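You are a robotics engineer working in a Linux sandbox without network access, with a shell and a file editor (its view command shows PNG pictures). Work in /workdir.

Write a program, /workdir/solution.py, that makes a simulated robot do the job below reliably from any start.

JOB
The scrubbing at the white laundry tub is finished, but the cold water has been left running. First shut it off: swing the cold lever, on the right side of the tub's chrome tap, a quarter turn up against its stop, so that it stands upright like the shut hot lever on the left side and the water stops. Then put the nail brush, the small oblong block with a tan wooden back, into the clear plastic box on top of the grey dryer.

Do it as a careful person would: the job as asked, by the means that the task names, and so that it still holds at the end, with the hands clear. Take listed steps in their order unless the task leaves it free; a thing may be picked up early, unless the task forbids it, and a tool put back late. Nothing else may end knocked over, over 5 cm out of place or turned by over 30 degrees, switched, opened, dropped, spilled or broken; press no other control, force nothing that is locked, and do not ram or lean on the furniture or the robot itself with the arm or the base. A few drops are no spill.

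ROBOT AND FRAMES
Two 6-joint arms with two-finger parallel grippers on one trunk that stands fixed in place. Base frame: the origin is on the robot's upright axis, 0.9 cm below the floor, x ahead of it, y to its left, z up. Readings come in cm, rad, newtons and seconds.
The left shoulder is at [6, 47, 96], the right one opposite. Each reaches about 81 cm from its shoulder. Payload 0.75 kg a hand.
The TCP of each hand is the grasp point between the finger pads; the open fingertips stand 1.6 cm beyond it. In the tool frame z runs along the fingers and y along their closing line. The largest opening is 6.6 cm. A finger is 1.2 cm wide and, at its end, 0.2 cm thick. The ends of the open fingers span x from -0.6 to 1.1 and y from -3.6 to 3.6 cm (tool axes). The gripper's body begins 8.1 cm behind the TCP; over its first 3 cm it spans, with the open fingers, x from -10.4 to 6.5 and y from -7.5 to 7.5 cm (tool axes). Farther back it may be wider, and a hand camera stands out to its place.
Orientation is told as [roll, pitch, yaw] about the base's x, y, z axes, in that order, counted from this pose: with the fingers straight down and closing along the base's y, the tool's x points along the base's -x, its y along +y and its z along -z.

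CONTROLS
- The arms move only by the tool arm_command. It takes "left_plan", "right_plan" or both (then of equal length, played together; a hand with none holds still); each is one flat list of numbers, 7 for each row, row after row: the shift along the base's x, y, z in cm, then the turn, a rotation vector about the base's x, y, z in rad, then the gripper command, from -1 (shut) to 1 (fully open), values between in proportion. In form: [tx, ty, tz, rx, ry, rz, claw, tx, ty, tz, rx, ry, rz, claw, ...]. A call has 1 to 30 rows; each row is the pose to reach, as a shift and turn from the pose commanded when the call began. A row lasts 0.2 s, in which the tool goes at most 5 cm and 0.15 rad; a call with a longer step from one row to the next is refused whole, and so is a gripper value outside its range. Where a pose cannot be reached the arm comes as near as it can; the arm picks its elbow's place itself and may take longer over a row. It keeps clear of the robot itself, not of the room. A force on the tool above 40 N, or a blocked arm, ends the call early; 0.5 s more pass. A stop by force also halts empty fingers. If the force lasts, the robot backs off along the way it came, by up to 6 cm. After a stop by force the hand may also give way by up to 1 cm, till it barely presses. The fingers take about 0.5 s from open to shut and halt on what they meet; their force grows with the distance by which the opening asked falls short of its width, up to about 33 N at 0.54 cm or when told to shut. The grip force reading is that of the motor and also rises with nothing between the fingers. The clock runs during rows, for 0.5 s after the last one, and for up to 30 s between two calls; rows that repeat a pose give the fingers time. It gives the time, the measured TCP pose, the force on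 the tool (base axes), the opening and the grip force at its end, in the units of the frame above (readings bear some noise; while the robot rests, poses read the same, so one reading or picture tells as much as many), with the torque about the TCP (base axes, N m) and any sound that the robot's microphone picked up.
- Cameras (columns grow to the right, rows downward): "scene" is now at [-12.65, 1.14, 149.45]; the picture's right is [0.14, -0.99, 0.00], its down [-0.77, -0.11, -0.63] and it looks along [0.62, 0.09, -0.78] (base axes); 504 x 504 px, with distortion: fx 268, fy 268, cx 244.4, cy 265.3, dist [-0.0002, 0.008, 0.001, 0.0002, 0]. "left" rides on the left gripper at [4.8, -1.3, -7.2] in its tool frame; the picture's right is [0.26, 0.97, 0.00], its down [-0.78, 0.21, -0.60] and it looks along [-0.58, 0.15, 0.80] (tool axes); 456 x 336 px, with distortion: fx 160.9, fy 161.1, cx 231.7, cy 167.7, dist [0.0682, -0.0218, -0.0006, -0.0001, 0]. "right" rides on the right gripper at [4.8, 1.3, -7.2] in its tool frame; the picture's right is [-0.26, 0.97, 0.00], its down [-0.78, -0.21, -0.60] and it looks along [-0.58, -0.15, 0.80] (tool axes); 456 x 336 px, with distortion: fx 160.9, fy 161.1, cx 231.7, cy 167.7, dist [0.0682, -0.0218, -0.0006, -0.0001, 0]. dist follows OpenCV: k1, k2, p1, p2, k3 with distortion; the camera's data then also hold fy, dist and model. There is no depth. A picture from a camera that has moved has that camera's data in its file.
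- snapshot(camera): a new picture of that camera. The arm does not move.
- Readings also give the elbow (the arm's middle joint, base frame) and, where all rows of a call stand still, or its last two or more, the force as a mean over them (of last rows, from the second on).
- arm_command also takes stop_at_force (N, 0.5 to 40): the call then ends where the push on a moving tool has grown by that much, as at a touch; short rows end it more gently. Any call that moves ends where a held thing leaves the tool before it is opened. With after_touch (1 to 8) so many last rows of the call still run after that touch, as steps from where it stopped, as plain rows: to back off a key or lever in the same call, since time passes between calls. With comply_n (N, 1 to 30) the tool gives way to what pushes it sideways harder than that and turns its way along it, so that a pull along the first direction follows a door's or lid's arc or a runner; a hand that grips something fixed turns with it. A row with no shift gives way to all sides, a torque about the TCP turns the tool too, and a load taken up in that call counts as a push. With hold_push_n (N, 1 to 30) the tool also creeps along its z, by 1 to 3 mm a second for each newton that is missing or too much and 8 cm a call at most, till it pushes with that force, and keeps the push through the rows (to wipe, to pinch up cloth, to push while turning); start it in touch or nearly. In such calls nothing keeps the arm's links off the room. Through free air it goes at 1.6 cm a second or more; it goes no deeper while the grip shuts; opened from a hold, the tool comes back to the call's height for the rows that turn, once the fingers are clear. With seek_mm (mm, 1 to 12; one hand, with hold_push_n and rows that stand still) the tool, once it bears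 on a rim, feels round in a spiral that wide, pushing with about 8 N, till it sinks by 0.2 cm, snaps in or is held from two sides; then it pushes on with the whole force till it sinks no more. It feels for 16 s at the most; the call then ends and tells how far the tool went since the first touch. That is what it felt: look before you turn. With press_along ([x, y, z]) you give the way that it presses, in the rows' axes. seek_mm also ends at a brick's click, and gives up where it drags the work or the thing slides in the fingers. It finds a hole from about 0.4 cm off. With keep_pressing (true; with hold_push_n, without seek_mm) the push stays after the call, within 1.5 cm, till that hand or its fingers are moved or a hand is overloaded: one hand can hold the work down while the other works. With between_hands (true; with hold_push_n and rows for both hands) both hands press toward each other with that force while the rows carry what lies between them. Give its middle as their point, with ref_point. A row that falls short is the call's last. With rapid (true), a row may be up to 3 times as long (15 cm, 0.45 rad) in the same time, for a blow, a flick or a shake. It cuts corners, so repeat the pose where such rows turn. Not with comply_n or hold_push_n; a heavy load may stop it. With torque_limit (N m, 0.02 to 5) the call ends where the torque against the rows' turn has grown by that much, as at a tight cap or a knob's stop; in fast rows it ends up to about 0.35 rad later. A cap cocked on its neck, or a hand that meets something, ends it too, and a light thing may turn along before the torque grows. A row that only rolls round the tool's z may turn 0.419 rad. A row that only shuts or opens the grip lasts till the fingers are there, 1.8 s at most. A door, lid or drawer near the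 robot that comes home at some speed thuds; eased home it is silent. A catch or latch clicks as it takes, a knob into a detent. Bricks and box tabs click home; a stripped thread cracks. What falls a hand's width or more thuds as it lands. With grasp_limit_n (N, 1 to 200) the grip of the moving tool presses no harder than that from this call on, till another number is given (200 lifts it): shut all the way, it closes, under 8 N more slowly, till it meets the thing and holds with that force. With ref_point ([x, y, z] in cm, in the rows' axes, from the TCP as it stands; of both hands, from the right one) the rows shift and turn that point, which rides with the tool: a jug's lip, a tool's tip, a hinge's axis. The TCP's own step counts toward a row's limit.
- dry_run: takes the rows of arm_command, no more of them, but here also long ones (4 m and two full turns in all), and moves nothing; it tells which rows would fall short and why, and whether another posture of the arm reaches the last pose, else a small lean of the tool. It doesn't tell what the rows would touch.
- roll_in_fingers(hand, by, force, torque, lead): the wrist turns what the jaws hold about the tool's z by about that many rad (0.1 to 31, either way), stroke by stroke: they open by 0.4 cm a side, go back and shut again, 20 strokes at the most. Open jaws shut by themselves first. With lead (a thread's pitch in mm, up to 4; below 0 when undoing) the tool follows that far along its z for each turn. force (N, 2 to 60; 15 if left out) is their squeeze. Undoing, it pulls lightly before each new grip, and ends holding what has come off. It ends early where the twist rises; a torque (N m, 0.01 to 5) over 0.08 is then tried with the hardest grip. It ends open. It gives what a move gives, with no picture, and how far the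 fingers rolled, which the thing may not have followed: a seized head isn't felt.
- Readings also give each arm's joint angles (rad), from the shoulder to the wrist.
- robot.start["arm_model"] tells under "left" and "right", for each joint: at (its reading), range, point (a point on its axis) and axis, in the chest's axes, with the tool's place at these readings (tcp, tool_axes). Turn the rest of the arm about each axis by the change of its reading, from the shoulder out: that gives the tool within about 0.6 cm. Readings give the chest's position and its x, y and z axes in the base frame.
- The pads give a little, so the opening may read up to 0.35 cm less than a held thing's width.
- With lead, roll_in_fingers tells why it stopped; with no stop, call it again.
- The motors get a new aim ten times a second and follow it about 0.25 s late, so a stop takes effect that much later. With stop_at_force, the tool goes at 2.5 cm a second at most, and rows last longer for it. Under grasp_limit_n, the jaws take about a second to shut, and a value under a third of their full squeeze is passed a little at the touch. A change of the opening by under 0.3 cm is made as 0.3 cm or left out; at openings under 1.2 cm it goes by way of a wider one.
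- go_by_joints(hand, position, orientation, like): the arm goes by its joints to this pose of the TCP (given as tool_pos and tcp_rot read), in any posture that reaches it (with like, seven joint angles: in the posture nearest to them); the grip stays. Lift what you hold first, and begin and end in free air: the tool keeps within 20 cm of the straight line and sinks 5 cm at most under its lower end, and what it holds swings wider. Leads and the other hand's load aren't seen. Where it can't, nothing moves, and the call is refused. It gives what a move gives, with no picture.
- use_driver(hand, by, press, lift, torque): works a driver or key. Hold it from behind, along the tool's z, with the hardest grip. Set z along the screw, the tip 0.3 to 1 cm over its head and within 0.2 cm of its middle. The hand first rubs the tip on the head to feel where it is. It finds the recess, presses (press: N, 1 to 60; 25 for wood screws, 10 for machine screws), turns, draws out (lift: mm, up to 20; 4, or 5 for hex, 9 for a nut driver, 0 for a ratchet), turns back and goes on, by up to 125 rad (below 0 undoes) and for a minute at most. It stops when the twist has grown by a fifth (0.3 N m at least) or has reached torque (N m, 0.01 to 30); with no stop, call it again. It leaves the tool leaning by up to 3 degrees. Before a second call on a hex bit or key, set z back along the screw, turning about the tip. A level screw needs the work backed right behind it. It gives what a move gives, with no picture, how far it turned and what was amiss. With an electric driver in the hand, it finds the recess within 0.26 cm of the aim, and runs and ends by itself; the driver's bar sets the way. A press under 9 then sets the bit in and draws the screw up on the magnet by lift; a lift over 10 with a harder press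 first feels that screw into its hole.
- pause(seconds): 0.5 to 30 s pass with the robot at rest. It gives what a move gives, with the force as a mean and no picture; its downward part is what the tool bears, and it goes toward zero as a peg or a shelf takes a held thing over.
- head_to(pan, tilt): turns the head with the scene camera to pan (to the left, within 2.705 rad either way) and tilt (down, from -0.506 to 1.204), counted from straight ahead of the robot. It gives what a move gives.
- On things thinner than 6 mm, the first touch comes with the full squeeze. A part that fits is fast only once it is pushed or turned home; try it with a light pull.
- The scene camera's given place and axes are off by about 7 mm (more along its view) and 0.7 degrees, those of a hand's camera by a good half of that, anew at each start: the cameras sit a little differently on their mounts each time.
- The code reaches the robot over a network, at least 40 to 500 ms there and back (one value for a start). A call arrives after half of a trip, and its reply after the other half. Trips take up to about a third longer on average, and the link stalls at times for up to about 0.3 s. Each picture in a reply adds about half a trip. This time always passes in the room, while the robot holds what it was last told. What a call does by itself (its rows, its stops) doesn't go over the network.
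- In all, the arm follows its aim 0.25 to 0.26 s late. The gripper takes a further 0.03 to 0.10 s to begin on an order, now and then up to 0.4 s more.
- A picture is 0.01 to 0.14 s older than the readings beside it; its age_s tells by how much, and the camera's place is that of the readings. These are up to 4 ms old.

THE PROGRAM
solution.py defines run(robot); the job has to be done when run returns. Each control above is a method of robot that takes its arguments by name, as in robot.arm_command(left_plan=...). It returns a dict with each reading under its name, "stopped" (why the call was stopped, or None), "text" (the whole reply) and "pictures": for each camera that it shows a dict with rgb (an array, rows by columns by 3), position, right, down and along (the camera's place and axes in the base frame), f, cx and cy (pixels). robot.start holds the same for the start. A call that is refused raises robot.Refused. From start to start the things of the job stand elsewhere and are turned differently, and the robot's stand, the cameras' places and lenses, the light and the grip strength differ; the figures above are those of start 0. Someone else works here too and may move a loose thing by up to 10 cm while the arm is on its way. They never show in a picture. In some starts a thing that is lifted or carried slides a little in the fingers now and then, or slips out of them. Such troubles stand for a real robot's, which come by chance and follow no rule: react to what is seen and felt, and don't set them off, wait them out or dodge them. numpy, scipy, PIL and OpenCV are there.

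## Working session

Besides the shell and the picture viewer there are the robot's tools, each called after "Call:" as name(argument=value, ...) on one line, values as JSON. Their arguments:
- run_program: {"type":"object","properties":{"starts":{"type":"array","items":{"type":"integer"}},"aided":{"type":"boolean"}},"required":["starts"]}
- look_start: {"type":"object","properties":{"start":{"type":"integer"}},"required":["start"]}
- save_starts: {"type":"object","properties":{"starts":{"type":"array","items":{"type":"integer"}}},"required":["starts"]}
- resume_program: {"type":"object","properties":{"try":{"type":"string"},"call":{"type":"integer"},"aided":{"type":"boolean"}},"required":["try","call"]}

Start 0 reads:
clock: 0.0
left_tool_pos: [28.16, 7.18, 110.48]
left_tcp_rot: [0.01, 0.005, -0.002]
left_wrist_force: [0.2, 0.3, 0.8]
left_torque: [0.01, 0.04, 0.02]
left_opening: 6.59
left_grasp_force: 0.0
left_joint angles: [1.063, 0.405, 0.0, 0.855, 0.0, 1.895, 1.061]
left_elbow: [14.4, 31.9, 121.21]
right_tool_pos: [24.62, -66.41, 113.05]
right_tcp_rot: [0.019, 0.021, -0.002]
right_wrist_force: [0.7, 1.2, 0.0]
right_torque: [0.0, -0.02, -0.03]
right_opening: 6.59
right_grasp_force: 0.1
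right_joint angles: [-0.805, -0.255, 0.0, 1.607, -0.003, 1.817, -0.803]
right_elbow: [4.7, -45.71, 126.51]
chest position: [-0.01, -0.0, 96.0]
chest axes: [[1.0, -0.0003, 0.0], [0.0003, 1.0, 0.0], [0.0, 0.0, 1.0]]
head pan, tilt: [0.14, 0.888]
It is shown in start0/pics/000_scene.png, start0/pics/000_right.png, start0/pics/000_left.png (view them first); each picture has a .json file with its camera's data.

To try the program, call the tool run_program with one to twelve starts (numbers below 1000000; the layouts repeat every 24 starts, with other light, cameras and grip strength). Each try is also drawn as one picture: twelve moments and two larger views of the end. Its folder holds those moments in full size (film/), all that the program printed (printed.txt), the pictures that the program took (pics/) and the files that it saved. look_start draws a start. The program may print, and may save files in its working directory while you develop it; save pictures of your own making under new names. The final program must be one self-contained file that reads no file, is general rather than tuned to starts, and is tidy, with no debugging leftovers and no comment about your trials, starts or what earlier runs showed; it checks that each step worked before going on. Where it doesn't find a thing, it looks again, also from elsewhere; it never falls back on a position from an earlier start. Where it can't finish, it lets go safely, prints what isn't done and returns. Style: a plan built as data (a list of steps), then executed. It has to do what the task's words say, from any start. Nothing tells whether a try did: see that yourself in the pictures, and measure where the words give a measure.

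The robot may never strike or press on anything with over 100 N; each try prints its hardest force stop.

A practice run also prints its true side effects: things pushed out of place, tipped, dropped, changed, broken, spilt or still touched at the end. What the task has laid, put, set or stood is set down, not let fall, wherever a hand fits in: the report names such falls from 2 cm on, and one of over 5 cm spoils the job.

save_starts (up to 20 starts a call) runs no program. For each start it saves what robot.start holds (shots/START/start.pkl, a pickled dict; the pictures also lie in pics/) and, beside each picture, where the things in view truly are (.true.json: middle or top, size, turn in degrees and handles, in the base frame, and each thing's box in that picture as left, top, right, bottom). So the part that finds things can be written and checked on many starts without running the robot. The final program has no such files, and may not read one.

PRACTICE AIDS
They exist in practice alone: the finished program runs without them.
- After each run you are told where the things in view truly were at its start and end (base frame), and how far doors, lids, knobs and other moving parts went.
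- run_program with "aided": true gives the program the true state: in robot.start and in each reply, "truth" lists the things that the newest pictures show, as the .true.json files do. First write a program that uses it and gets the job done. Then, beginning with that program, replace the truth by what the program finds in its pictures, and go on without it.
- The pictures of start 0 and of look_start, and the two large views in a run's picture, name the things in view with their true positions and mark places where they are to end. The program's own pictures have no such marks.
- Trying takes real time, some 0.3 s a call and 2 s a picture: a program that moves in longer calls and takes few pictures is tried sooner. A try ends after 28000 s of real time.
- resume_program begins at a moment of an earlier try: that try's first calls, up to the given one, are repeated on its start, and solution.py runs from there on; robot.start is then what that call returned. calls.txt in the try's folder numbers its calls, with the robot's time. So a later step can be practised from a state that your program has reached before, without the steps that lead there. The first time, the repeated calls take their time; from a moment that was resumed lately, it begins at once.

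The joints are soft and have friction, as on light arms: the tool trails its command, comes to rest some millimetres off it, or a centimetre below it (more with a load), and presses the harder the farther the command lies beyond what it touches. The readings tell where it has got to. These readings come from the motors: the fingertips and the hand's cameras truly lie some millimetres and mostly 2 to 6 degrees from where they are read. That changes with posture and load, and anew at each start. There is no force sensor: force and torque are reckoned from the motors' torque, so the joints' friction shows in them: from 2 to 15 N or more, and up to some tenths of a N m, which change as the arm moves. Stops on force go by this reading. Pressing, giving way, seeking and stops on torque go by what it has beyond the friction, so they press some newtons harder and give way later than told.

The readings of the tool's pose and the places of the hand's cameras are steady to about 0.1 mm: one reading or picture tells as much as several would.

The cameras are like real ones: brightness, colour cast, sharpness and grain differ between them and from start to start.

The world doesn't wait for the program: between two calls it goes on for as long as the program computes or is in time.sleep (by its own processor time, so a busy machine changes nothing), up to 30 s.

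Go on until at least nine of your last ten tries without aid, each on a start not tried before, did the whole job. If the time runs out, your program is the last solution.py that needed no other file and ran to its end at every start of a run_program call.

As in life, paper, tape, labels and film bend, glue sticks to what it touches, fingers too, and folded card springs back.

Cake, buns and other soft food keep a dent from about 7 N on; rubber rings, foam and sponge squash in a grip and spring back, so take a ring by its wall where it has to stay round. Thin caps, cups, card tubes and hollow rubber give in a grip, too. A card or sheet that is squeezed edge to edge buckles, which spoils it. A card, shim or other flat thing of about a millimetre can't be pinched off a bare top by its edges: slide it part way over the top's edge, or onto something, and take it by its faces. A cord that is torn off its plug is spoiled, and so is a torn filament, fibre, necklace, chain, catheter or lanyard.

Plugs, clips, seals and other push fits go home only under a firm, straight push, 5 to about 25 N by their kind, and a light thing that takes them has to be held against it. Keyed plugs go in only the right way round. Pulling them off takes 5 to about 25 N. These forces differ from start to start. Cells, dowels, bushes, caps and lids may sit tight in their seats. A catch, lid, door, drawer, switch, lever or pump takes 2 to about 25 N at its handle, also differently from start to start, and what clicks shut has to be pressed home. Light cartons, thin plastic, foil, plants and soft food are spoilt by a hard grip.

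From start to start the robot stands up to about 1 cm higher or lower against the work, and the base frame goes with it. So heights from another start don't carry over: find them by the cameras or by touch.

```bash
cd /workdir; ls -laR . | head -50; for f in start0/pics/*.json; do echo $f; cat $f; echo; done; nproc; free -g; python3 -c "import cv2, scipy, numpy; print(cv2.__version__, scipy.__version__, numpy.__version__)"; pip list 2>/dev/null
```

```text
.:
total 16
drwxr-xr-x  4 agent agent 4096 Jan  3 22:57 .
drwxr-xr-x 22 root  root  4096 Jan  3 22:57 ..
drwxr-xr-x  2 agent agent 4096 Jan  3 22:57 pics
drwxr-xr-x  3 agent agent 4096 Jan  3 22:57 start0

./pics:
total 8
drwxr-xr-x 2 agent agent 4096 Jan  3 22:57 .
drwxr-xr-x 4 agent agent 4096 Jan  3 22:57 ..

./start0:
total 12
drwxr-xr-x 3 agent agent 4096 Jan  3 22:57 .
drwxr-xr-x 4 agent agent 4096 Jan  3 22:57 ..
drwxr-xr-x 2 agent agent 4096 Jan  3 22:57 pics

./start0/pics:
total 684
drwxr-xr-x 2 agent agent   4096 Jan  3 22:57 .
drwxr-xr-x 3 agent agent   4096 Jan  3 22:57 ..
-rw-r--r-- 1 agent agent    273 Jan  1  1970 000_left.json
-rw-r--r-- 1 agent agent 220111 Jan  1  1970 000_left.png
-rw-r--r-- 1 agent agent    278 Jan  1  1970 000_right.json
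-rw-r--r-- 1 agent agent 175674 Jan  1  1970 000_right.png
-rw-r--r-- 1 agent agent    272 Jan  1  1970 000_scene.json
-rw-r--r-- 1 agent agent 282415 Jan  1  1970 000_scene.png
start0/pics/000_left.json
{"position": [23.27, 5.72, 117.68], "right": [-0.256, 0.9665, 0.0127], "down": [0.7786, 0.1985, 0.5953], "along": [0.573, 0.1623, -0.8034], "f": 160.9, "cx": 231.7, "cy": 167.7, "fy": 161.1, "dist": [0.0682, -0.0218, -0.0006, -0.0001, 0], "model": "radial", "age_s": 0.028}
start0/pics/000_right.json
{"position": [20.02, -65.15, 120.49], "right": [0.2566, 0.9664, 0.0137], "down": [0.7875, -0.2173, 0.5767], "along": [0.5603, -0.1372, -0.8168], "f": 160.9, "cx": 231.7, "cy": 167.7, "fy": 161.1, "dist": [0.0682, -0.0218, -0.0006, -0.0001, 0], "model": "radial", "age_s": 0.052}
start0/pics/000_scene.json
{"position": [-12.65, 1.14, 149.45], "right": [0.1387, -0.9903, 0.0], "down": [-0.7686, -0.1077, -0.6305], "along": [0.6244, 0.0875, -0.7762], "f": 268.0, "cx": 244.4, "cy": 265.3, "fy": 268.0, "dist": [-0.0002, 0.008, 0.001, 0.0002, 0], "model": "radial", "age_s": 0.024}
2
               total        used        free      shared  buff/cache   available
Mem:               3           0           3           0           0           3
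Swap:              0           0           0
4.12.0 1.16.1 2.3.5
```

View /workdir/start0/pics/000_scene.png

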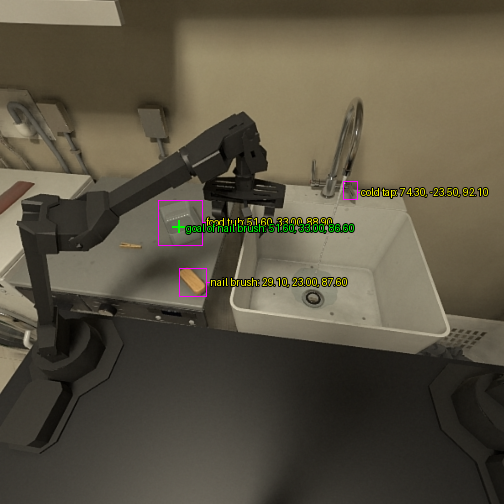

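View /workdir/start0/pics/000_right.png

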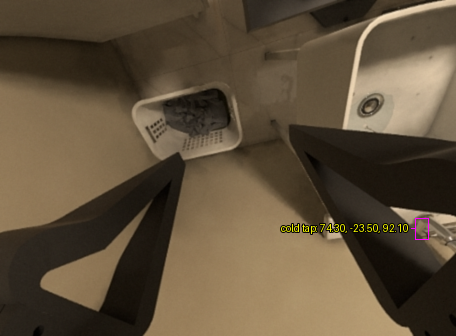

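View /workdir/start0/pics/000_left.png

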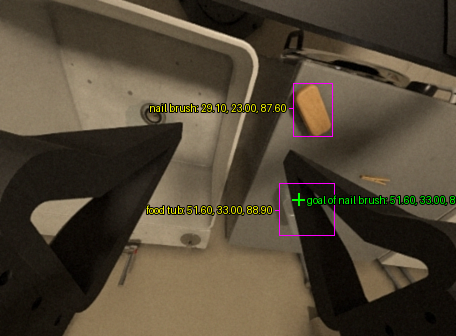

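Call:
save_starts(starts=[0,1,2,3,4,5,6,7,8,9,10,11])

```text
shots/0: start.pkl, pics/000_scene.true.json, pics/000_right.true.json, pics/000_left.true.json
shots/1: start.pkl, pics/000_scene.true.json, pics/000_right.true.json, pics/000_left.true.json
shots/2: start.pkl, pics/000_scene.true.json, pics/000_right.true.json, pics/000_left.true.json
shots/3: start.pkl, pics/000_scene.true.json, pics/000_right.true.json, pics/000_left.true.json
shots/4: start.pkl, pics/000_scene.true.json, pics/000_right.true.json, pics/000_left.true.json
shots/5: start.pkl, pics/000_scene.true.json, pics/000_right.true.json, pics/000_left.true.json
shots/6: start.pkl, pics/000_scene.true.json, pics/000_right.true.json, pics/000_left.true.json
shots/7: start.pkl, pics/000_scene.true.json, pics/000_right.true.json, pics/000_left.true.json
shots/8: start.pkl, pics/000_scene.true.json, pics/000_right.true.json, pics/000_left.true.json
shots/9: start.pkl, pics/000_scene.true.json, pics/000_right.true.json, pics/000_left.true.json
shots/10: start.pkl, pics/000_scene.true.json, pics/000_right.true.json, pics/000_left.true.json
shots/11: start.pkl, pics/000_scene.true.json, pics/000_right.true.json, pics/000_left.true.json
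```

```bash
cd /workdir; ls -R shots/0; cat shots/0/pics/*.true.json; python3 -c "
import pickle
d=pickle.load(open('shots/0/start.pkl','rb'))
for k,v in d.items():
    if k=='pictures':
        for c,p in v.items(): print(c,{a:(b if a!='rgb' else b.shape) for a,b in p.items()})
    else: print(k,':',v)
"
```

```text
shots/0:
pics
start.pkl

shots/0/pics:
000_left.json
000_left.png
000_left.true.json
000_right.json
000_right.png
000_right.true.json
000_scene.json
000_scene.png
000_scene.true.json
{"time_s": 0.0, "things": [{"name": "cold tap", "centre": [74.3, -23.5, 92.1], "handles": [[69.8, -24.3, 92.5]], "moves": "turns", "axis": [-0.02, -1.0, 0.0], "pivot": [76.3, -21.3, 92.0], "now": 85.0, "shut_open": [0.0, 85.0]}, {"name": "nail brush", "centre": [29.1, 23.0, 87.6], "size": [9.5, 3.6, 3.4], "yaw": -131.0, "tilt": 0, "foot_top_z": [85.9, 89.3], "box": [293, 83, 332, 136]}, {"name": "food tub", "centre": [51.6, 33.0, 88.9], "size": [11.0, 15.0, 6.0], "yaw": 123.0, "tilt": 0, "foot_top_z": [85.9, 91.9], "box": [279, 183, 334, 235]}]}{"time_s": 0.0, "things": [{"name": "cold tap", "centre": [74.3, -23.5, 92.1], "handles": [[69.8, -24.3, 92.5]], "moves": "turns", "axis": [-0.02, -1.0, 0.0], "pivot": [76.3, -21.3, 92.0], "now": 85.0, "shut_open": [0.0, 85.0], "box": [415, 218, 428, 239]}, {"name": "nail brush", "centre": [29.1, 23.0, 87.6], "size": [9.5, 3.6, 3.4], "yaw": -131.0, "tilt": 0, "foot_top_z": [85.9, 89.3]}, {"name": "food tub", "centre": [51.6, 33.0, 88.9], "size": [11.0, 15.0, 6.0], "yaw": 123.0, "tilt": 0, "foot_top_z": [85.9, 91.9]}]}{"time_s": 0.0, "things": [{"name": "cold tap", "centre": [74.3, -23.5, 92.1], "handles": [[69.8, -24.3, 92.5]], "moves": "turns", "axis": [-0.02, -1.0, 0.0], "pivot": [76.3, -21.3, 92.0], "now": 85.0, "shut_open": [0.0, 85.0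], "box": [343, 181, 357, 199]}, {"name": "nail brush", "centre": [29.1, 23.0, 87.6], "size": [9.5, 3.6, 3.4], "yaw": -131.0, "tilt": 0, "foot_top_z": [85.9, 89.3], "box": [179, 268, 206, 296]}, {"name": "food tub", "centre": [51.6, 33.0, 88.9], "size": [11.0, 15.0, 6.0], "yaw": 123.0, "tilt": 0, "foot_top_z": [85.9, 91.9], "box": [158, 200, 202, 245]}]}stopped : None
text : clock: 0.0
left_tool_pos: [28.16, 7.18, 110.48]
left_tcp_rot: [0.01, 0.005, -0.002]
left_wrist_force: [0.2, 0.3, 0.8]
left_torque: [0.01, 0.04, 0.02]
left_opening: 6.59
left_grasp_force: 0.0
left_joint angles: [1.063, 0.405, 0.0, 0.855, 0.0, 1.895, 1.061]
left_elbow: [14.4, 31.9, 121.21]
right_tool_pos: [24.62, -66.41, 113.05]
right_tcp_rot: [0.019, 0.021, -0.002]
right_wrist_force: [0.7, 1.2, 0.0]
right_torque: [0.0, -0.02, -0.03]
right_opening: 6.59
right_grasp_force: 0.1
right_joint angles: [-0.805, -0.255, 0.0, 1.607, -0.003, 1.817, -0.803]
right_elbow: [4.7, -45.71, 126.51]
chest position: [-0.01, -0.0, 96.0]
chest axes: [[1.0, -0.0003, 0.0], [0.0003, 1.0, 0.0], [0.0, 0.0, 1.0]]
head pan, tilt: [0.14, 0.888]
clock : 0.0
left_tool_pos : [28.16, 7.18, 110.48]
left_tcp_rot : [0.01, 0.005, -0.002]
left_wrist_force : [0.2, 0.3, 0.8]
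left_torque : [0.01, 0.04, 0.02]
left_opening : 6.59
left_grasp_force : 0.0
left_joint angles : [1.063, 0.405, 0.0, 0.855, 0.0, 1.895, 1.061]
left_elbow : [14.4, 31.9, 121.21]
right_tool_pos : [24.62, -66.41, 113.05]
right_tcp_rot : [0.019, 0.021, -0.002]
right_wrist_force : [0.7, 1.2, 0.0]
right_torque : [0.0, -0.02, -0.03]
right_opening : 6.59
right_grasp_force : 0.1
right_joint angles : [-0.805, -0.255, 0.0, 1.607, -0.003, 1.817, -0.803]
right_elbow : [4.7, -45.71, 126.51]
chest position : [-0.01, -0.0, 96.0]
chest axes : [[1.0, -0.0003, 0.0], [0.0003, 1.0, 0.0], [0.0, 0.0, 1.0]]
head pan, tilt : [0.14, 0.888]
scene {'position': array([-12.65,   1.14, 149.45]), 'right': array([ 0.1387, -0.9903,  0.    ]), 'down': array([-0.7686, -0.1077, -0.6305]), 'along': array([ 0.6244,  0.0875, -0.7762]), 'f': 268.0, 'cx': 244.4, 'cy': 265.3, 'fy': 268.0, 'dist': array([-0.0002,  0.008 ,  0.001 ,  0.0002,  0.    ]), 'model': 'radial', 'age_s': 0.024, 'rgb': (504, 504, 3)}
right {'position': array([ 20.02, -65.15, 120.49]), 'right': array([0.2566, 0.9664, 0.0137]), 'down': array([ 0.7875, -0.2173,  0.5767]), 'along': array([ 0.5603, -0.1372, -0.8168]), 'f': 160.9, 'cx': 231.7, 'cy': 167.7, 'fy': 161.1, 'dist': array([ 0.0682, -0.0218, -0.0006, -0.0001,  0.    ]), 'model': 'radial', 'age_s': 0.052, 'rgb': (336, 456, 3)}
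left {'position': array([ 23.27,   5.72, 117.68]), 'right': array([-0.256 ,  0.9665,  0.0127]), 'down': array([0.7786, 0.1985, 0.5953]), 'along': array([ 0.573 ,  0.1623, -0.8034]), 'f': 160.9, 'cx': 231.7, 'cy': 167.7, 'fy': 161.1, 'dist': array([ 0.0682, -0.0218, -0.0006, -0.0001,  0.    ]), 'model': 'radial', 'age_s': 0.028, 'rgb': (336, 456, 3)}
arm_model : {'left': {'at': [1.06325, 0.40404, 0.0, 0.85434, 0.0, 1.8956, 1.06099], 'range': [[-3.05433, 3.05433], [-1.81514, 1.22173], [0.0, 0.0], [0.03491, 3.10669], [-3.05433, 3.05433], [-1.8326, 2.19911], [-3.05433, 3.05433]], 'point': [[6.0, 47.0, -4.8], [6.0, 47.0, 0.0], [6.0, 47.0, 0.0], [14.39, 31.91, 25.24], [23.65, 15.27, 31.39], [28.27, 6.96, 34.46], [28.21, 7.07, 23.99]], 'axis': [[0.0, 0.0, -1.0], [0.8739, 0.486, 0.0], [0.0, 0.0, 0.0], [0.8739, 0.486, 0.0], [-0.4625, 0.8317, -0.3073], [0.8739, 0.486, 0.0], [0.006, -0.0109, 0.9999]], 'slides': [False, False, False, False, False, False, False], 'tcp': [28.16, 7.17, 14.49], 'tool_axes': [[-1.0, 0.0014, 0.0053], [0.0015, 0.9999, 0.0109], [-0.0052, 0.0109, -0.9999]]}, 'right': {'at': [-0.80442, -0.25569, 0.0, 1.60797, -0.00262, 1.81759, -0.80372], 'range': [[-3.05433, 3.05433], [-1.81514, 1.22173], [0.0, 0.0], [0.03491, 3.10669], [-3.05433, 3.05433], [-1.8326, 2.19911], [-3.05433, 3.05433]], 'point': [[6.0, -47.0, -4.81], [6.0, -47.0, 0.0], [6.0, -47.0, 0.0], [4.74, -45.69, 30.53], [18.28, -59.75, 34.86], [25.05, -66.79, 37.03], [24.82, -66.59, 26.56]], 'axis': [[0.0, 0.0, 1.0], [0.7205, 0.6935, 0.0], [0.0, 0.0, 0.0], [0.7205, 0.6935, 0.0], [0.677, -0.7034, 0.2166], [0.7209, 0.6931, -0.0026], [-0.0215, 0.0186, -0.9996]], 'slides': [False, False, False, False, False, False, False], 'tcp': [24.62, -66.41, 17.06], 'tool_axes': [[-0.9998, 0.002, 0.0207], [0.0024, 0.9998,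 0.0186], [-0.0207, 0.0186, -0.9996]]}}
```

Call:
save_starts(starts=[12,13,14,15,16,17,18,19,20,21,22,23])

```text
shots/12: start.pkl, pics/000_scene.true.json, pics/000_right.true.json, pics/000_left.true.json
shots/13: start.pkl, pics/000_scene.true.json, pics/000_right.true.json, pics/000_left.true.json
shots/14: start.pkl, pics/000_scene.true.json, pics/000_right.true.json, pics/000_left.true.json
shots/15: start.pkl, pics/000_scene.true.json, pics/000_right.true.json, pics/000_left.true.json
shots/16: start.pkl, pics/000_scene.true.json, pics/000_right.true.json, pics/000_left.true.json
shots/17: start.pkl, pics/000_scene.true.json, pics/000_right.true.json, pics/000_left.true.json
shots/18: start.pkl, pics/000_scene.true.json, pics/000_right.true.json, pics/000_left.true.json
shots/19: start.pkl, pics/000_scene.true.json, pics/000_right.true.json, pics/000_left.true.json
shots/20: start.pkl, pics/000_scene.true.json, pics/000_right.true.json, pics/000_left.true.json
shots/21: start.pkl, pics/000_scene.true.json, pics/000_right.true.json, pics/000_left.true.json
shots/22: start.pkl, pics/000_scene.true.json, pics/000_right.true.json, pics/000_left.true.json
shots/23: start.pkl, pics/000_scene.true.json, pics/000_right.true.json, pics/000_left.true.json
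```

```bash
cd /workdir; mkdir -p dev; cat > dev/summ.py <<'E'
import pickle, json, numpy as np, cv2
ims=[]
for s in range(24):
    d=pickle.load(open(f'shots/{s}/start.pkl','rb'))
    t=json.load(open(f'shots/{s}/pics/000_scene.true.json'))['things']
    print(s,'L',d['left_tool_pos'],d['left_tcp_rot'],'R',d['right_tool_pos'],d['right_tcp_rot'],'head',d['head pan, tilt'],d['pictures']['scene']['position'],d['pictures']['scene']['f'],d['pictures']['left']['f'],d['chest position'])
    for x in t:
        print('    ',{k:v for k,v in x.items() if k not in('box','moves')})
    ims.append(d['pictures']['scene']['rgb'][:,:,::-1].copy())
    cv2.putText(ims[-1],str(s),(10,400),0,1,(0,255,255),2)
for k in range(4):
    g=ims[6*k:6*k+6]
    cv2.imwrite(f'dev/m{k}.png',np.vstack([np.hstack(g[:3]),np.hstack(g[3:])]))
E
python3 dev/summ.py
```

```text
0 L [28.16, 7.18, 110.48] [0.01, 0.005, -0.002] R [24.62, -66.41, 113.05] [0.019, 0.021, -0.002] head [0.14, 0.888] [-12.65   1.14 149.45] 268.0 160.9 [-0.01, -0.0, 96.0]
     {'name': 'cold tap', 'centre': [74.3, -23.5, 92.1], 'handles': [[69.8, -24.3, 92.5]], 'axis': [-0.02, -1.0, 0.0], 'pivot': [76.3, -21.3, 92.0], 'now': 85.0, 'shut_open': [0.0, 85.0]}
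     {'name': 'nail brush', 'centre': [29.1, 23.0, 87.6], 'size': [9.5, 3.6, 3.4], 'yaw': -131.0, 'tilt': 0, 'foot_top_z': [85.9, 89.3]}
     {'name': 'food tub', 'centre': [51.6, 33.0, 88.9], 'size': [11.0, 15.0, 6.0], 'yaw': 123.0, 'tilt': 0, 'foot_top_z': [85.9, 91.9]}
1 L [28.01, 7.69, 108.74] [0.012, 0.005, -0.002] R [22.63, -68.14, 111.7] [0.023, 0.016, 0.0] head [0.141, 0.552] [-11.12   1.37 152.49] 215.9 160.9 [0.01, -0.0, 96.01]
     {'name': 'cold tap', 'centre': [75.2, -32.0, 90.5], 'handles': [[70.8, -32.4, 90.8]], 'axis': [-0.09, -1.0, 0.0], 'pivot': [77.5, -30.0, 90.3], 'now': 85.0, 'shut_open': [0.0, 85.0]}
     {'name': 'nail brush', 'centre': [50.5, 22.6, 85.9], 'size': [9.5, 3.6, 3.4], 'yaw': 113.0, 'tilt': 0, 'foot_top_z': [84.2, 87.6]}
     {'name': 'food tub', 'centre': [74.8, 20.2, 87.2], 'size': [11.0, 15.0, 6.0], 'yaw': -136.0, 'tilt': 0, 'foot_top_z': [84.2, 90.2]}
2 L [39.63, 46.98, 109.88] [0.0, 0.01, 0.004] R [22.24, -78.99, 109.88] [0.016, 0.009, -0.002] head [-0.028, 0.799] [-12.06  -0.24 150.21] 247.9 160.9 [-0.01, 0.0, 96.01]
     {'name': 'cold tap', 'centre': [79.7, -44.3, 91.9], 'handles': [[75.2, -45.2, 92.3]], 'axis': [0.01, -1.0, 0.0], 'pivot': [81.7, -42.0, 91.7], 'now': 85.0, 'shut_open': [0.0, 85.0]}
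     {'name': 'nail brush', 'centre': [30.4, 16.2, 87.4], 'size': [9.5, 3.6, 3.4], 'yaw': 160.0, 'tilt': 0, 'foot_top_z': [85.7, 89.1]}
     {'name': 'food tub', 'centre': [45.1, 4.8, 88.7], 'size': [11.0, 15.0, 6.0], 'yaw': -173.0, 'tilt': 0, 'foot_top_z': [85.7, 91.7]}
     {'name': 'clothes peg', 'centre': [44.7, 26.0, 86.1], 'size': [7.2, 1.2, 0.9], 'yaw': -89.0, 'tilt': 0, 'foot_top_z': [85.7, 86.6]}
     {'name': 'tumble dryer water tank', 'centre': [32.7, 45.2, 77.5], 'handles': [[23.1, 45.2, 75.8]], 'axis': [-1.0, -0.01, 0.0], 'now': 0.0, 'shut_open': [0.0, 20.0]}
     {'name': 'tumble dryer program dial', 'centre': [24.7, 26.7, 78.4], 'handles': [[24.5, 26.7, 78.4]], 'axis': [1.0, 0.01, 0.0], 'pivot': [25.7, 26.7, 78.4], 'now': 0.0, 'shut_open': [0.0, 315.0]}
3 L [28.54, 5.32, 108.68] [0.012, 0.007, -0.002] R [27.29, -76.05, 108.61] [0.011, 0.007, 0.0] head [-0.007, 0.789] [-1.2010e+01 -7.0000e-02  1.5029e+02] 194.5 160.9 [-0.01, -0.0, 96.0]
     {'name': 'cold tap', 'centre': [75.9, -39.9, 90.4], 'handles': [[71.4, -40.2, 90.8]], 'axis': [-0.12, -0.99, 0.0], 'pivot': [78.2, -37.9, 90.2], 'now': 85.0, 'shut_open': [0.0, 85.0]}
     {'name': 'nail brush', 'centre': [36.8, 36.8, 85.9], 'size': [9.5, 3.6, 3.4], 'yaw': 175.0, 'tilt': 0, 'foot_top_z': [84.2, 87.6]}
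     {'name': 'food tub', 'centre': [56.0, 23.8, 87.2], 'size': [11.0, 15.0, 6.0], 'yaw': -32.0, 'tilt': 0, 'foot_top_z': [84.2, 90.2]}
4 L [26.44, 12.0, 109.41] [0.012, 0.007, 0.0] R [32.8, -71.83, 108.04] [0.023, 0.028, 0.0] head [0.143, 0.642] [-11.44   1.35 151.63] 228.6 160.9 [-0.0, 0.0, 96.0]
     {'name': 'cold tap', 'centre': [74.0, -21.7, 91.1], 'handles': [[69.6, -22.6, 91.5]], 'axis': [0.0, -1.0, 0.0], 'pivot': [76.1, -19.5, 90.9], 'now': 85.0, 'shut_open': [0.0, 85.0]}
     {'name': 'nail brush', 'centre': [40.0, 42.2, 86.6], 'size': [9.5, 3.6, 3.4], 'yaw': 37.0, 'tilt': 0, 'foot_top_z': [84.9, 88.3]}
     {'name': 'food tub', 'centre': [68.5, 26.0, 87.9], 'size': [11.0, 15.0, 6.0], 'yaw': 18.0, 'tilt': 0, 'foot_top_z': [84.9, 90.9]}
5 L [28.23, 6.78, 110.41] [0.01, 0.007, -0.002] R [29.01, -75.45, 109.46] [0.026, 0.021, 0.0] head [-0.01, 0.681] [-1.1510e+01 -1.0000e-01  1.5126e+02] 203.8 160.9 [0.02, -0.01, 96.01]
     {'name': 'cold tap', 'centre': [76.5, -30.6, 92.1], 'handles': [[72.0, -31.2, 92.5]], 'axis': [-0.05, -1.0, 0.0], 'pivot': [78.7, -28.4, 91.9], 'now': 85.0, 'shut_open': [0.0, 85.0]}
     {'name': 'nail brush', 'centre': [30.4, 27.2, 87.6], 'size': [9.5, 3.6, 3.4], 'yaw': -16.0, 'tilt': 0, 'foot_top_z': [85.9, 89.3]}
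     {'name': 'food tub', 'centre': [56.9, 21.5, 88.9], 'size': [11.0, 15.0, 6.0], 'yaw': 50.0, 'tilt': 0, 'foot_top_z': [85.9, 91.9]}
     {'name': 'clothes peg', 'centre': [45.8, 33.5, 86.3], 'size': [7.2, 1.2, 0.9], 'yaw': -93.0, 'tilt': 0, 'foot_top_z': [85.9, 86.8]}
6 L [28.34, 6.27, 109.99] [0.012, 0.005, -0.002] R [21.77, -68.89, 114.89] [0.021, 0.016, 0.0] head [-0.093, 0.656] [-11.44  -0.86 151.48] 253.4 160.9 [-0.01, 0.01, 96.0]
     {'name': 'cold tap', 'centre': [79.0, -34.1, 91.7], 'handles': [[74.6, -34.9, 92.1]], 'axis': [0.0, -1.0, 0.0], 'pivot': [81.1, -31.8, 91.5], 'now': 85.0, 'shut_open': [0.0, 85.0]}
     {'name': 'nail brush', 'centre': [45.5, 18.5, 87.2], 'size': [9.5, 3.6, 3.4], 'yaw': 165.0, 'tilt': 0, 'foot_top_z': [85.5, 88.9]}
     {'name': 'food tub', 'centre': [67.3, 16.6, 88.5], 'size': [11.0, 15.0, 6.0], 'yaw': -105.0, 'tilt': 0, 'foot_top_z': [85.5, 91.5]}
     {'name': 'clothes peg', 'centre': [52.1, 32.2, 85.9], 'size': [7.2, 1.2, 0.9], 'yaw': -90.0, 'tilt': 0, 'foot_top_z': [85.5, 86.4]}
     {'name': 'tumble dryer program dial', 'centre': [24.8, 37.5, 78.1], 'handles': [[24.6, 37.5, 78.1]], 'axis': [1.0, 0.0, 0.0], 'pivot': [25.8, 37.5, 78.1], 'now': 0.0, 'shut_open': [0.0, 315.0]}
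7 L [28.39, 6.08, 110.39] [0.014, 0.007, -0.002] R [20.59, -69.59, 112.66] [0.023, 0.015, -0.002] head [-0.157, 0.81] [-12.22  -1.34 150.12] 250.3 160.9 [-0.03, -0.01, 95.97]
     {'name': 'cold tap', 'centre': [74.4, -35.7, 92.1], 'handles': [[69.9, -36.0, 92.5]], 'axis': [-0.11, -0.99, 0.0], 'pivot': [76.7, -33.6, 91.9], 'now': 85.0, 'shut_open': [0.0, 85.0]}
     {'name': 'nail brush', 'centre': [38.5, 13.7, 87.6], 'size': [9.5, 3.6, 3.4], 'yaw': 144.0, 'tilt': 0, 'foot_top_z': [85.9, 89.3]}
     {'name': 'food tub', 'centre': [67.0, 13.6, 88.9], 'size': [11.0, 15.0, 6.0], 'yaw': 119.0, 'tilt': 0, 'foot_top_z': [85.9, 91.9]}
8 L [28.23, 6.85, 110.28] [0.012, 0.007, -0.002] R [28.34, -21.34, 113.11] [-0.009, 0.007, -0.002] head [-0.033, 0.653] [-11.39  -0.3  151.52] 206.1 160.9 [-0.01, -0.0, 96.0]
     {'name': 'cold tap', 'centre': [76.2, -33.3, 91.9], 'handles': [[71.7, -33.7, 92.3]], 'axis': [-0.09, -1.0, 0.0], 'pivot': [78.4, -31.2, 91.8], 'now': 85.0, 'shut_open': [0.0, 85.0]}
     {'name': 'nail brush', 'centre': [32.6, 16.7, 87.4], 'size': [9.5, 3.6, 3.4], 'yaw': 75.0, 'tilt': 0, 'foot_top_z': [85.7, 89.1]}
     {'name': 'food tub', 'centre': [55.0, 17.1, 88.7], 'size': [11.0, 15.0, 6.0], 'yaw': 136.0, 'tilt': 0, 'foot_top_z': [85.7, 91.7]}
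     {'name': 'tumble dryer start button', 'centre': [27.5, 17.2, 76.8], 'handles': [[27.3, 17.2, 76.8]], 'axis': [1.0, -0.09, 0.0], 'now': -0.0, 'shut_open': [0.0, 0.2]}
     {'name': 'clothes peg', 'centre': [44.0, 36.3, 86.2], 'size': [7.2, 1.2, 0.9], 'yaw': -95.0, 'tilt': 0, 'foot_top_z': [85.7, 86.6]}
     {'name': 'tap spout', 'centre': [71.0, -26.4, 113.7], 'handles': [[59.9, -25.4, 110.1]], 'axis': [0.0, 0.0, 1.0], 'pivot': [78.8, -27.1, 95.8], 'now': 0.0, 'shut_open': [0.0, 60.0]}
9 L [28.03, 7.82, 109.99] [0.012, 0.007, 0.001] R [33.73, -24.79, 110.04] [-0.009, 0.009, 0.0] head [0.126, 0.881] [-12.59   1.02 149.51] 259.6 160.9 [0.0, -0.0, 96.01]
     {'name': 'cold tap', 'centre': [74.9, -29.6, 91.7], 'handles': [[70.4, -30.3, 92.1]], 'axis': [-0.04, -1.0, 0.0], 'pivot': [77.0, -27.4, 91.5], 'now': 85.0, 'shut_open': [0.0, 85.0]}
     {'name': 'nail brush', 'centre': [33.3, 25.1, 87.2], 'size': [9.5, 3.6, 3.4], 'yaw': 95.0, 'tilt': 0, 'foot_top_z': [85.5, 88.9]}
     {'name': 'food tub', 'centre': [54.1, 22.5, 88.5], 'size': [11.0, 15.0, 6.0], 'yaw': 25.0, 'tilt': 0, 'foot_top_z': [85.5, 91.5]}
     {'name': 'tap spout', 'centre': [69.4, -23.0, 113.5], 'handles': [[58.2, -22.6, 109.8]], 'axis': [0.0, 0.0, 1.0], 'pivot': [77.2, -23.4, 95.5], 'now': 0.0, 'shut_open': [0.0, 60.0]}
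10 L [28.91, 3.32, 108.61] [0.012, 0.005, 0.0] R [27.55, -76.47, 107.58] [0.03, 0.023, 0.0] head [-0.037, 0.885] [-12.55  -0.29 149.49] 240.8 160.9 [-0.0, 0.01, 96.02]
     {'name': 'cold tap', 'centre': [76.2, -33.7, 90.3], 'handles': [[71.8, -34.4, 90.7]], 'axis': [-0.02, -1.0, 0.0], 'pivot': [78.3, -31.4, 90.1], 'now': 85.0, 'shut_open': [0.0, 85.0]}
     {'name': 'nail brush', 'centre': [38.8, 22.3, 85.8], 'size': [9.5, 3.6, 3.4], 'yaw': 52.0, 'tilt': 0, 'foot_top_z': [84.1, 87.5]}
     {'name': 'food tub', 'centre': [70.1, 16.3, 87.1], 'size': [11.0, 15.0, 6.0], 'yaw': -175.0, 'tilt': 0, 'foot_top_z': [84.1, 90.1]}
11 L [27.65, 8.86, 112.57] [0.01, 0.007, 0.0] R [30.01, -74.62, 109.14] [0.026, 0.022, 0.0] head [0.103, 0.709] [-11.67   0.94 151.01] 218.7 160.9 [0.02, -0.0, 96.01]
     {'name': 'cold tap', 'centre': [75.5, -27.7, 91.9], 'handles': [[71.0, -28.4, 92.3]], 'axis': [-0.05, -1.0, 0.0], 'pivot': [77.6, -25.6, 91.7], 'now': 85.0, 'shut_open': [0.0, 85.0]}
     {'name': 'nail brush', 'centre': [28.8, 27.7, 87.4], 'size': [9.5, 3.6, 3.4], 'yaw': -74.0, 'tilt': 0, 'foot_top_z': [85.7, 89.1]}
     {'name': 'food tub', 'centre': [50.0, 25.2, 88.7], 'size': [11.0, 15.0, 6.0], 'yaw': 32.0, 'tilt': 0, 'foot_top_z': [85.7, 91.7]}
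     {'name': 'clothes peg', 'centre': [39.9, 40.4, 86.1], 'size': [7.2, 1.2, 0.9], 'yaw': -93.0, 'tilt': 0, 'foot_top_z': [85.7, 86.6]}
12 L [27.46, 9.41, 108.6] [0.011, 0.009, 0.0] R [29.24, -75.23, 107.49] [0.028, 0.025, -0.002] head [-0.068, 0.89] [-12.6   -0.55 149.45] 204.2 160.9 [0.01, 0.0, 95.99]
     {'name': 'cold tap', 'centre': [77.4, -32.7, 90.3], 'handles': [[72.9, -33.2, 90.7]], 'axis': [-0.07, -1.0, 0.0], 'pivot': [79.6, -30.6, 90.1], 'now': 85.0, 'shut_open': [0.0, 85.0]}
     {'name': 'nail brush', 'centre': [50.6, 33.1, 85.8], 'size': [9.5, 3.6, 3.4], 'yaw': -16.0, 'tilt': 0, 'foot_top_z': [84.1, 87.5]}
     {'name': 'food tub', 'centre': [66.2, 20.8, 87.1], 'size': [11.0, 15.0, 6.0], 'yaw': -126.0, 'tilt': 0, 'foot_top_z': [84.1, 90.1]}
13 L [27.31, 9.91, 109.34] [0.012, 0.007, 0.0] R [31.9, -72.77, 108.13] [0.024, 0.026, 0.0] head [0.147, 0.742] [-11.87   1.31 150.71] 225.7 160.9 [0.01, -0.0, 96.0]
     {'name': 'cold tap', 'centre': [73.9, -25.1, 91.0], 'handles': [[69.5, -25.8, 91.4]], 'axis': [-0.03, -1.0, 0.0], 'pivot': [76.0, -22.9, 90.8], 'now': 85.0, 'shut_open': [0.0, 85.0]}
     {'name': 'nail brush', 'centre': [28.4, 37.1, 86.5], 'size': [9.5, 3.6, 3.4], 'yaw': -5.0, 'tilt': 0, 'foot_top_z': [84.8, 88.2]}
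     {'name': 'food tub', 'centre': [49.9, 30.5, 87.8], 'size': [11.0, 15.0, 6.0], 'yaw': -129.0, 'tilt': 0, 'foot_top_z': [84.8, 90.8]}
     {'name': 'clothes peg', 'centre': [35.3, 42.3, 85.2], 'size': [7.2, 1.2, 0.9], 'yaw': -92.0, 'tilt': 0, 'foot_top_z': [84.8, 85.7]}
14 L [28.01, 7.43, 109.01] [0.011, 0.007, -0.002] R [30.65, -17.83, 109.08] [-0.009, 0.005, 0.002] head [0.124, 0.625] [-11.34   1.17 151.79] 234.6 160.9 [0.02, -0.02, 96.02]
     {'name': 'cold tap', 'centre': [73.7, -24.7, 90.6], 'handles': [[69.2, -25.5, 91.0]], 'axis': [-0.03, -1.0, 0.0], 'pivot': [75.8, -22.5, 90.4], 'now': 85.0, 'shut_open': [0.0, 85.0]}
     {'name': 'nail brush', 'centre': [36.6, 29.1, 86.1], 'size': [9.5, 3.6, 3.4], 'yaw': 136.0, 'tilt': 0, 'foot_top_z': [84.4, 87.8]}
     {'name': 'food tub', 'centre': [57.0, 30.9, 87.4], 'size': [11.0, 15.0, 6.0], 'yaw': -98.0, 'tilt': 0, 'foot_top_z': [84.4, 90.4]}
     {'name': 'tap spout', 'centre': [68.1, -18.2, 112.4], 'handles': [[56.9, -17.9, 108.8]], 'axis': [0.0, 0.0, 1.0], 'pivot': [75.9, -18.4, 94.4], 'now': 0.0, 'shut_open': [0.0, 60.0]}
15 L [28.22, 6.57, 109.77] [0.01, 0.005, 0.0] R [30.39, -74.26, 108.64] [0.026, 0.023, 0.0] head [0.07, 0.721] [-11.7    0.63 150.89] 258.0 160.9 [0.01, -0.01, 96.0]
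     {'name': 'cold tap', 'centre': [77.7, -30.8, 91.5], 'handles': [[73.2, -31.2, 91.8]], 'axis': [-0.09, -1.0, 0.0], 'pivot': [79.9, -28.7, 91.3], 'now': 85.0, 'shut_open': [0.0, 85.0]}
     {'name': 'nail brush', 'centre': [33.4, 34.7, 86.9], 'size': [9.5, 3.6, 3.4], 'yaw': 80.0, 'tilt': 0, 'foot_top_z': [85.2, 88.6]}
     {'name': 'food tub', 'centre': [55.5, 29.8, 88.2], 'size': [11.0, 15.0, 6.0], 'yaw': 66.0, 'tilt': 0, 'foot_top_z': [85.2, 91.2]}
16 L [28.86, 3.62, 110.11] [0.012, 0.005, -0.002] R [21.49, -69.03, 113.63] [0.022, 0.016, 0.0] head [-0.054, 0.869] [-12.47  -0.44 149.61] 258.4 160.9 [0.0, 0.0, 96.01]
     {'name': 'cold tap', 'centre': [74.8, -33.0, 91.8], 'handles': [[70.3, -33.5, 92.2]], 'axis': [-0.06, -1.0, 0.0], 'pivot': [77.0, -30.8, 91.6], 'now': 85.0, 'shut_open': [0.0, 85.0]}
     {'name': 'nail brush', 'centre': [29.2, 17.2, 87.3], 'size': [9.5, 3.6, 3.4], 'yaw': -37.0, 'tilt': 0, 'foot_top_z': [85.6, 89.0]}
     {'name': 'food tub', 'centre': [57.5, 17.9, 88.6], 'size': [11.0, 15.0, 6.0], 'yaw': -79.0, 'tilt': 0, 'foot_top_z': [85.6, 91.6]}
     {'name': 'clothes peg', 'centre': [44.6, 30.7, 86.1], 'size': [7.2, 1.2, 0.9], 'yaw': -93.0, 'tilt': 0, 'foot_top_z': [85.6, 86.5]}
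17 L [28.75, 4.57, 109.95] [0.011, 0.005, 0.0] R [25.76, -77.6, 109.44] [0.021, 0.016, 0.002] head [-0.136, 0.864] [-12.5   -1.11 149.66] 206.0 160.9 [0.01, -0.01, 96.0]
     {'name': 'cold tap', 'centre': [79.0, -37.7, 91.6], 'handles': [[74.5, -38.2, 92.0]], 'axis': [-0.08, -1.0, 0.0], 'pivot': [81.2, -35.6, 91.4], 'now': 85.0, 'shut_open': [0.0, 85.0]}
     {'name': 'nail brush', 'centre': [33.1, 21.2, 87.1], 'size': [9.5, 3.6, 3.4], 'yaw': 99.0, 'tilt': 0, 'foot_top_z': [85.4, 88.8]}
     {'name': 'food tub', 'centre': [50.4, 13.5, 88.4], 'size': [11.0, 15.0, 6.0], 'yaw': -53.0, 'tilt': 0, 'foot_top_z': [85.4, 91.4]}
     {'name': 'tumble dryer start button', 'centre': [29.7, 12.2, 76.4], 'handles': [[29.5, 12.3, 76.4]], 'axis': [1.0, -0.08, 0.0], 'now': -0.0, 'shut_open': [0.0, 0.2]}
     {'name': 'clothes peg', 'centre': [44.9, 31.6, 85.8], 'size': [7.2, 1.2, 0.9], 'yaw': -95.0, 'tilt': 0, 'foot_top_z': [85.4, 86.3]}
18 L [26.58, 11.79, 110.43] [0.012, 0.007, 0.0] R [31.53, -73.2, 109.24] [0.028, 0.026, -0.002] head [0.145, 0.616] [-11.35   1.36 151.86] 260.4 160.9 [0.01, 0.03, 95.99]
     {'name': 'cold tap', 'centre': [75.7, -29.3, 92.1], 'handles': [[71.3, -29.8, 92.4]], 'axis': [-0.06, -1.0, 0.0], 'pivot': [77.9, -27.2, 91.9], 'now': 85.0, 'shut_open': [0.0, 85.0]}
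     {'name': 'nail brush', 'centre': [35.7, 37.5, 87.5], 'size': [9.5, 3.6, 3.4], 'yaw': 110.0, 'tilt': 0, 'foot_top_z': [85.8, 89.2]}
     {'name': 'food tub', 'centre': [57.0, 36.6, 88.8], 'size': [11.0, 15.0, 6.0], 'yaw': -143.0, 'tilt': 0, 'foot_top_z': [85.8, 91.8]}
19 L [28.18, 7.02, 108.62] [0.013, 0.005, 0.0] R [29.4, -75.11, 110.56] [0.024, 0.026, 0.0] head [0.122, 0.649] [-11.44   1.13 151.55] 270.0 160.9 [-0.01, 0.01, 96.01]
     {'name': 'cold tap', 'centre': [77.7, -27.9, 90.3], 'handles': [[73.2, -28.6, 90.7]], 'axis': [-0.01, -1.0, 0.0], 'pivot': [79.7, -25.6, 90.2], 'now': 85.0, 'shut_open': [0.0, 85.0]}
     {'name': 'nail brush', 'centre': [35.4, 18.0, 85.8], 'size': [9.5, 3.6, 3.4], 'yaw': 53.0, 'tilt': 0, 'foot_top_z': [84.1, 87.5]}
     {'name': 'food tub', 'centre': [63.8, 25.6, 87.1], 'size': [11.0, 15.0, 6.0], 'yaw': 113.0, 'tilt': 0, 'foot_top_z': [84.1, 90.1]}
20 L [28.81, 3.88, 108.75] [0.014, 0.007, 0.0] R [27.77, -76.34, 107.79] [0.028, 0.021, 0.0] head [-0.026, 0.716] [-11.65  -0.23 150.95] 205.5 160.9 [-0.0, 0.0, 95.99]
     {'name': 'cold tap', 'centre': [75.0, -32.5, 90.5], 'handles': [[70.5, -33.0, 90.9]], 'axis': [-0.07, -1.0, 0.0], 'pivot': [77.2, -30.4, 90.4], 'now': 85.0, 'shut_open': [0.0, 85.0]}
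     {'name': 'nail brush', 'centre': [30.2, 25.0, 86.0], 'size': [9.5, 3.6, 3.4], 'yaw': 152.0, 'tilt': 0, 'foot_top_z': [84.3, 87.7]}
     {'name': 'food tub', 'centre': [46.3, 18.9, 87.3], 'size': [11.0, 15.0, 6.0], 'yaw': -72.0, 'tilt': 0, 'foot_top_z': [84.3, 90.3]}
     {'name': 'clothes peg', 'centre': [45.6, 32.4, 84.8], 'size': [7.2, 1.2, 0.9], 'yaw': -94.0, 'tilt': 0, 'foot_top_z': [84.3, 85.2]}
21 L [28.72, 4.04, 110.4] [0.012, 0.007, -0.002] R [32.21, -26.72, 110.62] [-0.003, 0.007, 0.002] head [-0.152, 0.742] [-11.87  -1.35 150.71] 215.4 160.9 [0.01, -0.0, 95.98]
     {'name': 'cold tap', 'centre': [78.2, -36.9, 92.1], 'handles': [[73.8, -37.8, 92.5]], 'axis': [0.01, -1.0, 0.0], 'pivot': [80.2, -34.6, 91.9], 'now': 85.0, 'shut_open': [0.0, 85.0]}
     {'name': 'nail brush', 'centre': [29.6, 15.4, 87.6], 'size': [9.5, 3.6, 3.4], 'yaw': 82.0, 'tilt': 0, 'foot_top_z': [85.9, 89.3]}
     {'name': 'food tub', 'centre': [47.4, 12.2, 88.9], 'size': [11.0, 15.0, 6.0], 'yaw': 99.0, 'tilt': 0, 'foot_top_z': [85.9, 91.9]}
     {'name': 'clothes peg', 'centre': [37.9, 29.0, 86.3], 'size': [7.2, 1.2, 0.9], 'yaw': -89.0, 'tilt': 0, 'foot_top_z': [85.9, 86.8]}
     {'name': 'tap spout', 'centre': [72.4, -30.6, 113.9], 'handles': [[61.2, -30.7, 110.2]], 'axis': [0.0, 0.0, 1.0], 'pivot': [80.2, -30.5, 95.9], 'now': 0.0, 'shut_open': [0.0, 60.0]}
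     {'name': 'tumble dryer program dial', 'centre': [23.5, 34.3, 78.5], 'handles': [[23.3, 34.3, 78.5]], 'axis': [1.0, 0.01, 0.0], 'pivot': [24.5, 34.3, 78.5], 'now': 0.0, 'shut_open': [0.0, 315.0]}
22 L [28.88, 3.24, 108.8] [0.012, 0.005, 0.0] R [21.51, -69.0, 112.07] [0.019, 0.014, -0.002] head [0.023, 0.705] [-11.61   0.21 151.04] 239.4 160.9 [-0.01, -0.02, 96.0]
     {'name': 'cold tap', 'centre': [78.1, -35.2, 90.5], 'handles': [[73.6, -36.0, 90.9]], 'axis': [-0.01, -1.0, 0.0], 'pivot': [80.1, -33.0, 90.3], 'now': 85.0, 'shut_open': [0.0, 85.0]}
     {'name': 'nail brush', 'centre': [31.7, 27.3, 86.0], 'size': [9.5, 3.6, 3.4], 'yaw': 76.0, 'tilt': 0, 'foot_top_z': [84.3, 87.7]}
     {'name': 'food tub', 'centre': [43.9, 15.9, 87.3], 'size': [11.0, 15.0, 6.0], 'yaw': 177.0, 'tilt': 0, 'foot_top_z': [84.3, 90.3]}
     {'name': 'clothes peg', 'centre': [50.0, 31.6, 84.7], 'size': [7.2, 1.2, 0.9], 'yaw': -91.0, 'tilt': 0, 'foot_top_z': [84.3, 85.2]}
23 L [27.71, 8.58, 109.91] [0.011, 0.007, -0.002] R [28.85, -75.5, 108.63] [0.028, 0.023, 0.0] head [0.08, 0.726] [-11.74   0.72 150.84] 227.5 160.9 [-0.0, 0.01, 96.02]
     {'name': 'cold tap', 'centre': [78.0, -32.8, 91.5], 'handles': [[73.5, -33.1, 91.9]], 'axis': [-0.1, -1.0, 0.0], 'pivot': [80.3, -30.7, 91.3], 'now': 85.0, 'shut_open': [0.0, 85.0]}
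     {'name': 'nail brush', 'centre': [46.7, 25.9, 87.0], 'size': [9.5, 3.6, 3.4], 'yaw': -164.0, 'tilt': 0, 'foot_top_z': [85.3, 88.7]}
     {'name': 'food tub', 'centre': [75.0, 22.2, 88.3], 'size': [11.0, 15.0, 6.0], 'yaw': 78.0, 'tilt': 0, 'foot_top_z': [85.3, 91.3]}
```

View /workdir/dev/m0.png

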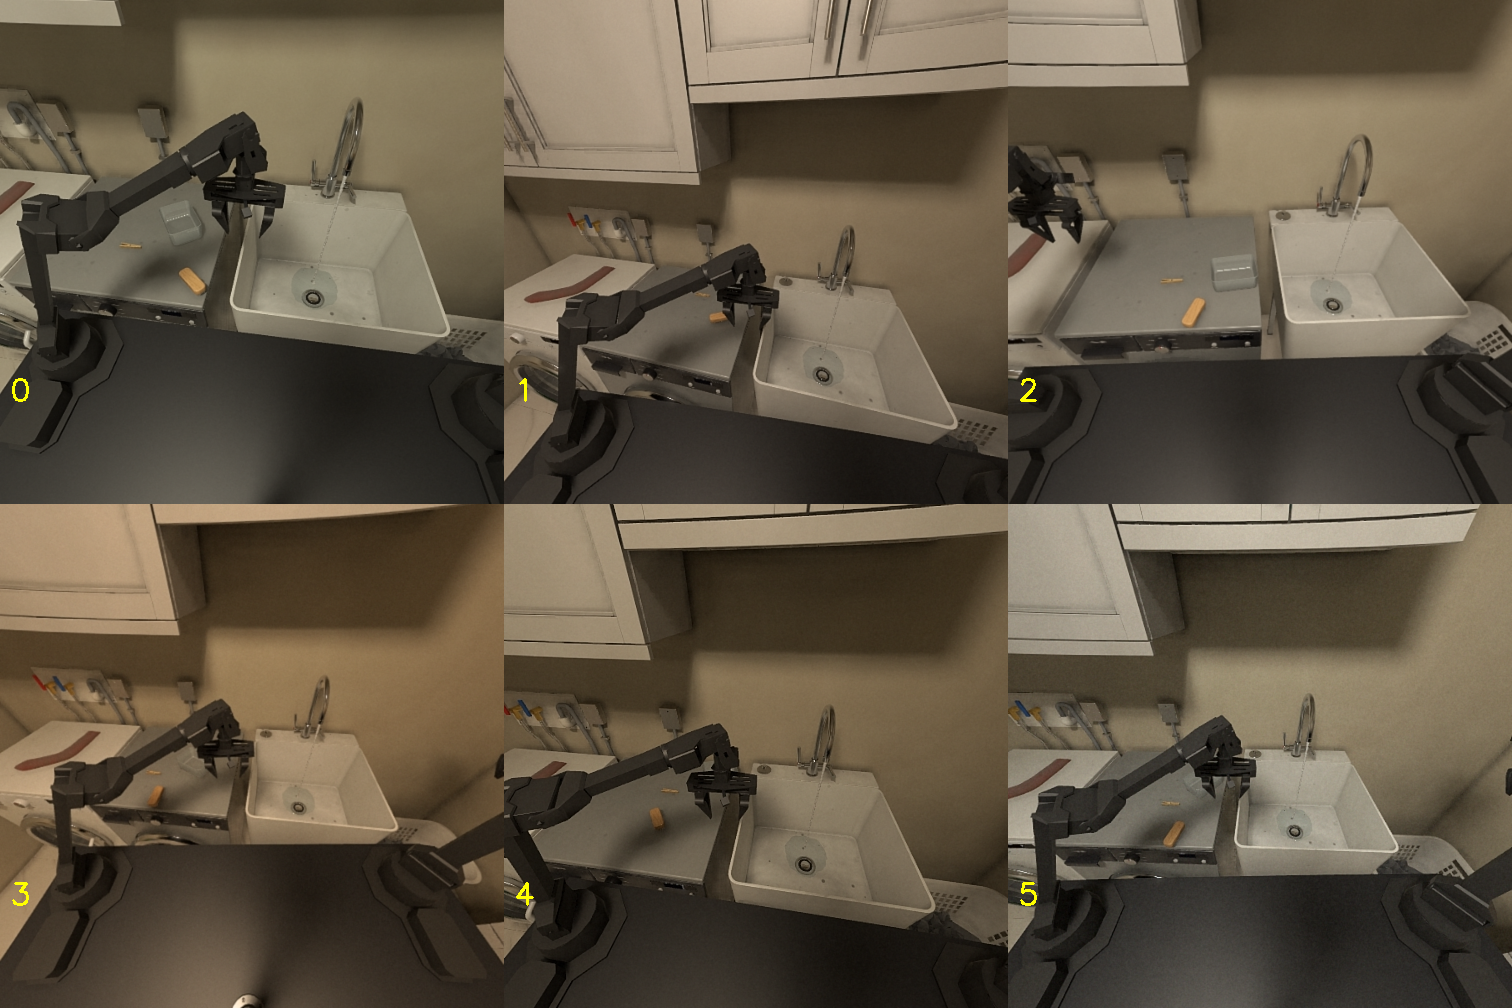

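```bash
cd /workdir; cat > dev/z.py <<'E'
import pickle, json, numpy as np, cv2
ims=[]
for s in [0,2,6,9,15,16,18,19]:
    d=pickle.load(open(f'shots/{s}/start.pkl','rb'))
    t=json.load(open(f'shots/{s}/pics/000_scene.true.json'))['things'][0]['box']
    cx,cy=(t[0]+t[2])//2,(t[1]+t[3])//2
    im=d['pictures']['scene']['rgb'][:,:,::-1][cy-50:cy+30,cx-50:cx+30]
    ims.append(cv2.resize(im,None,fx=4.5,fy=4.5,interpolation=cv2.INTER_CUBIC))
cv2.imwrite('dev/z.png',np.vstack([np.hstack(ims[:4]),np.hstack(ims[4:])]))
E
python3 dev/z.py
```

```text
(no output)
```

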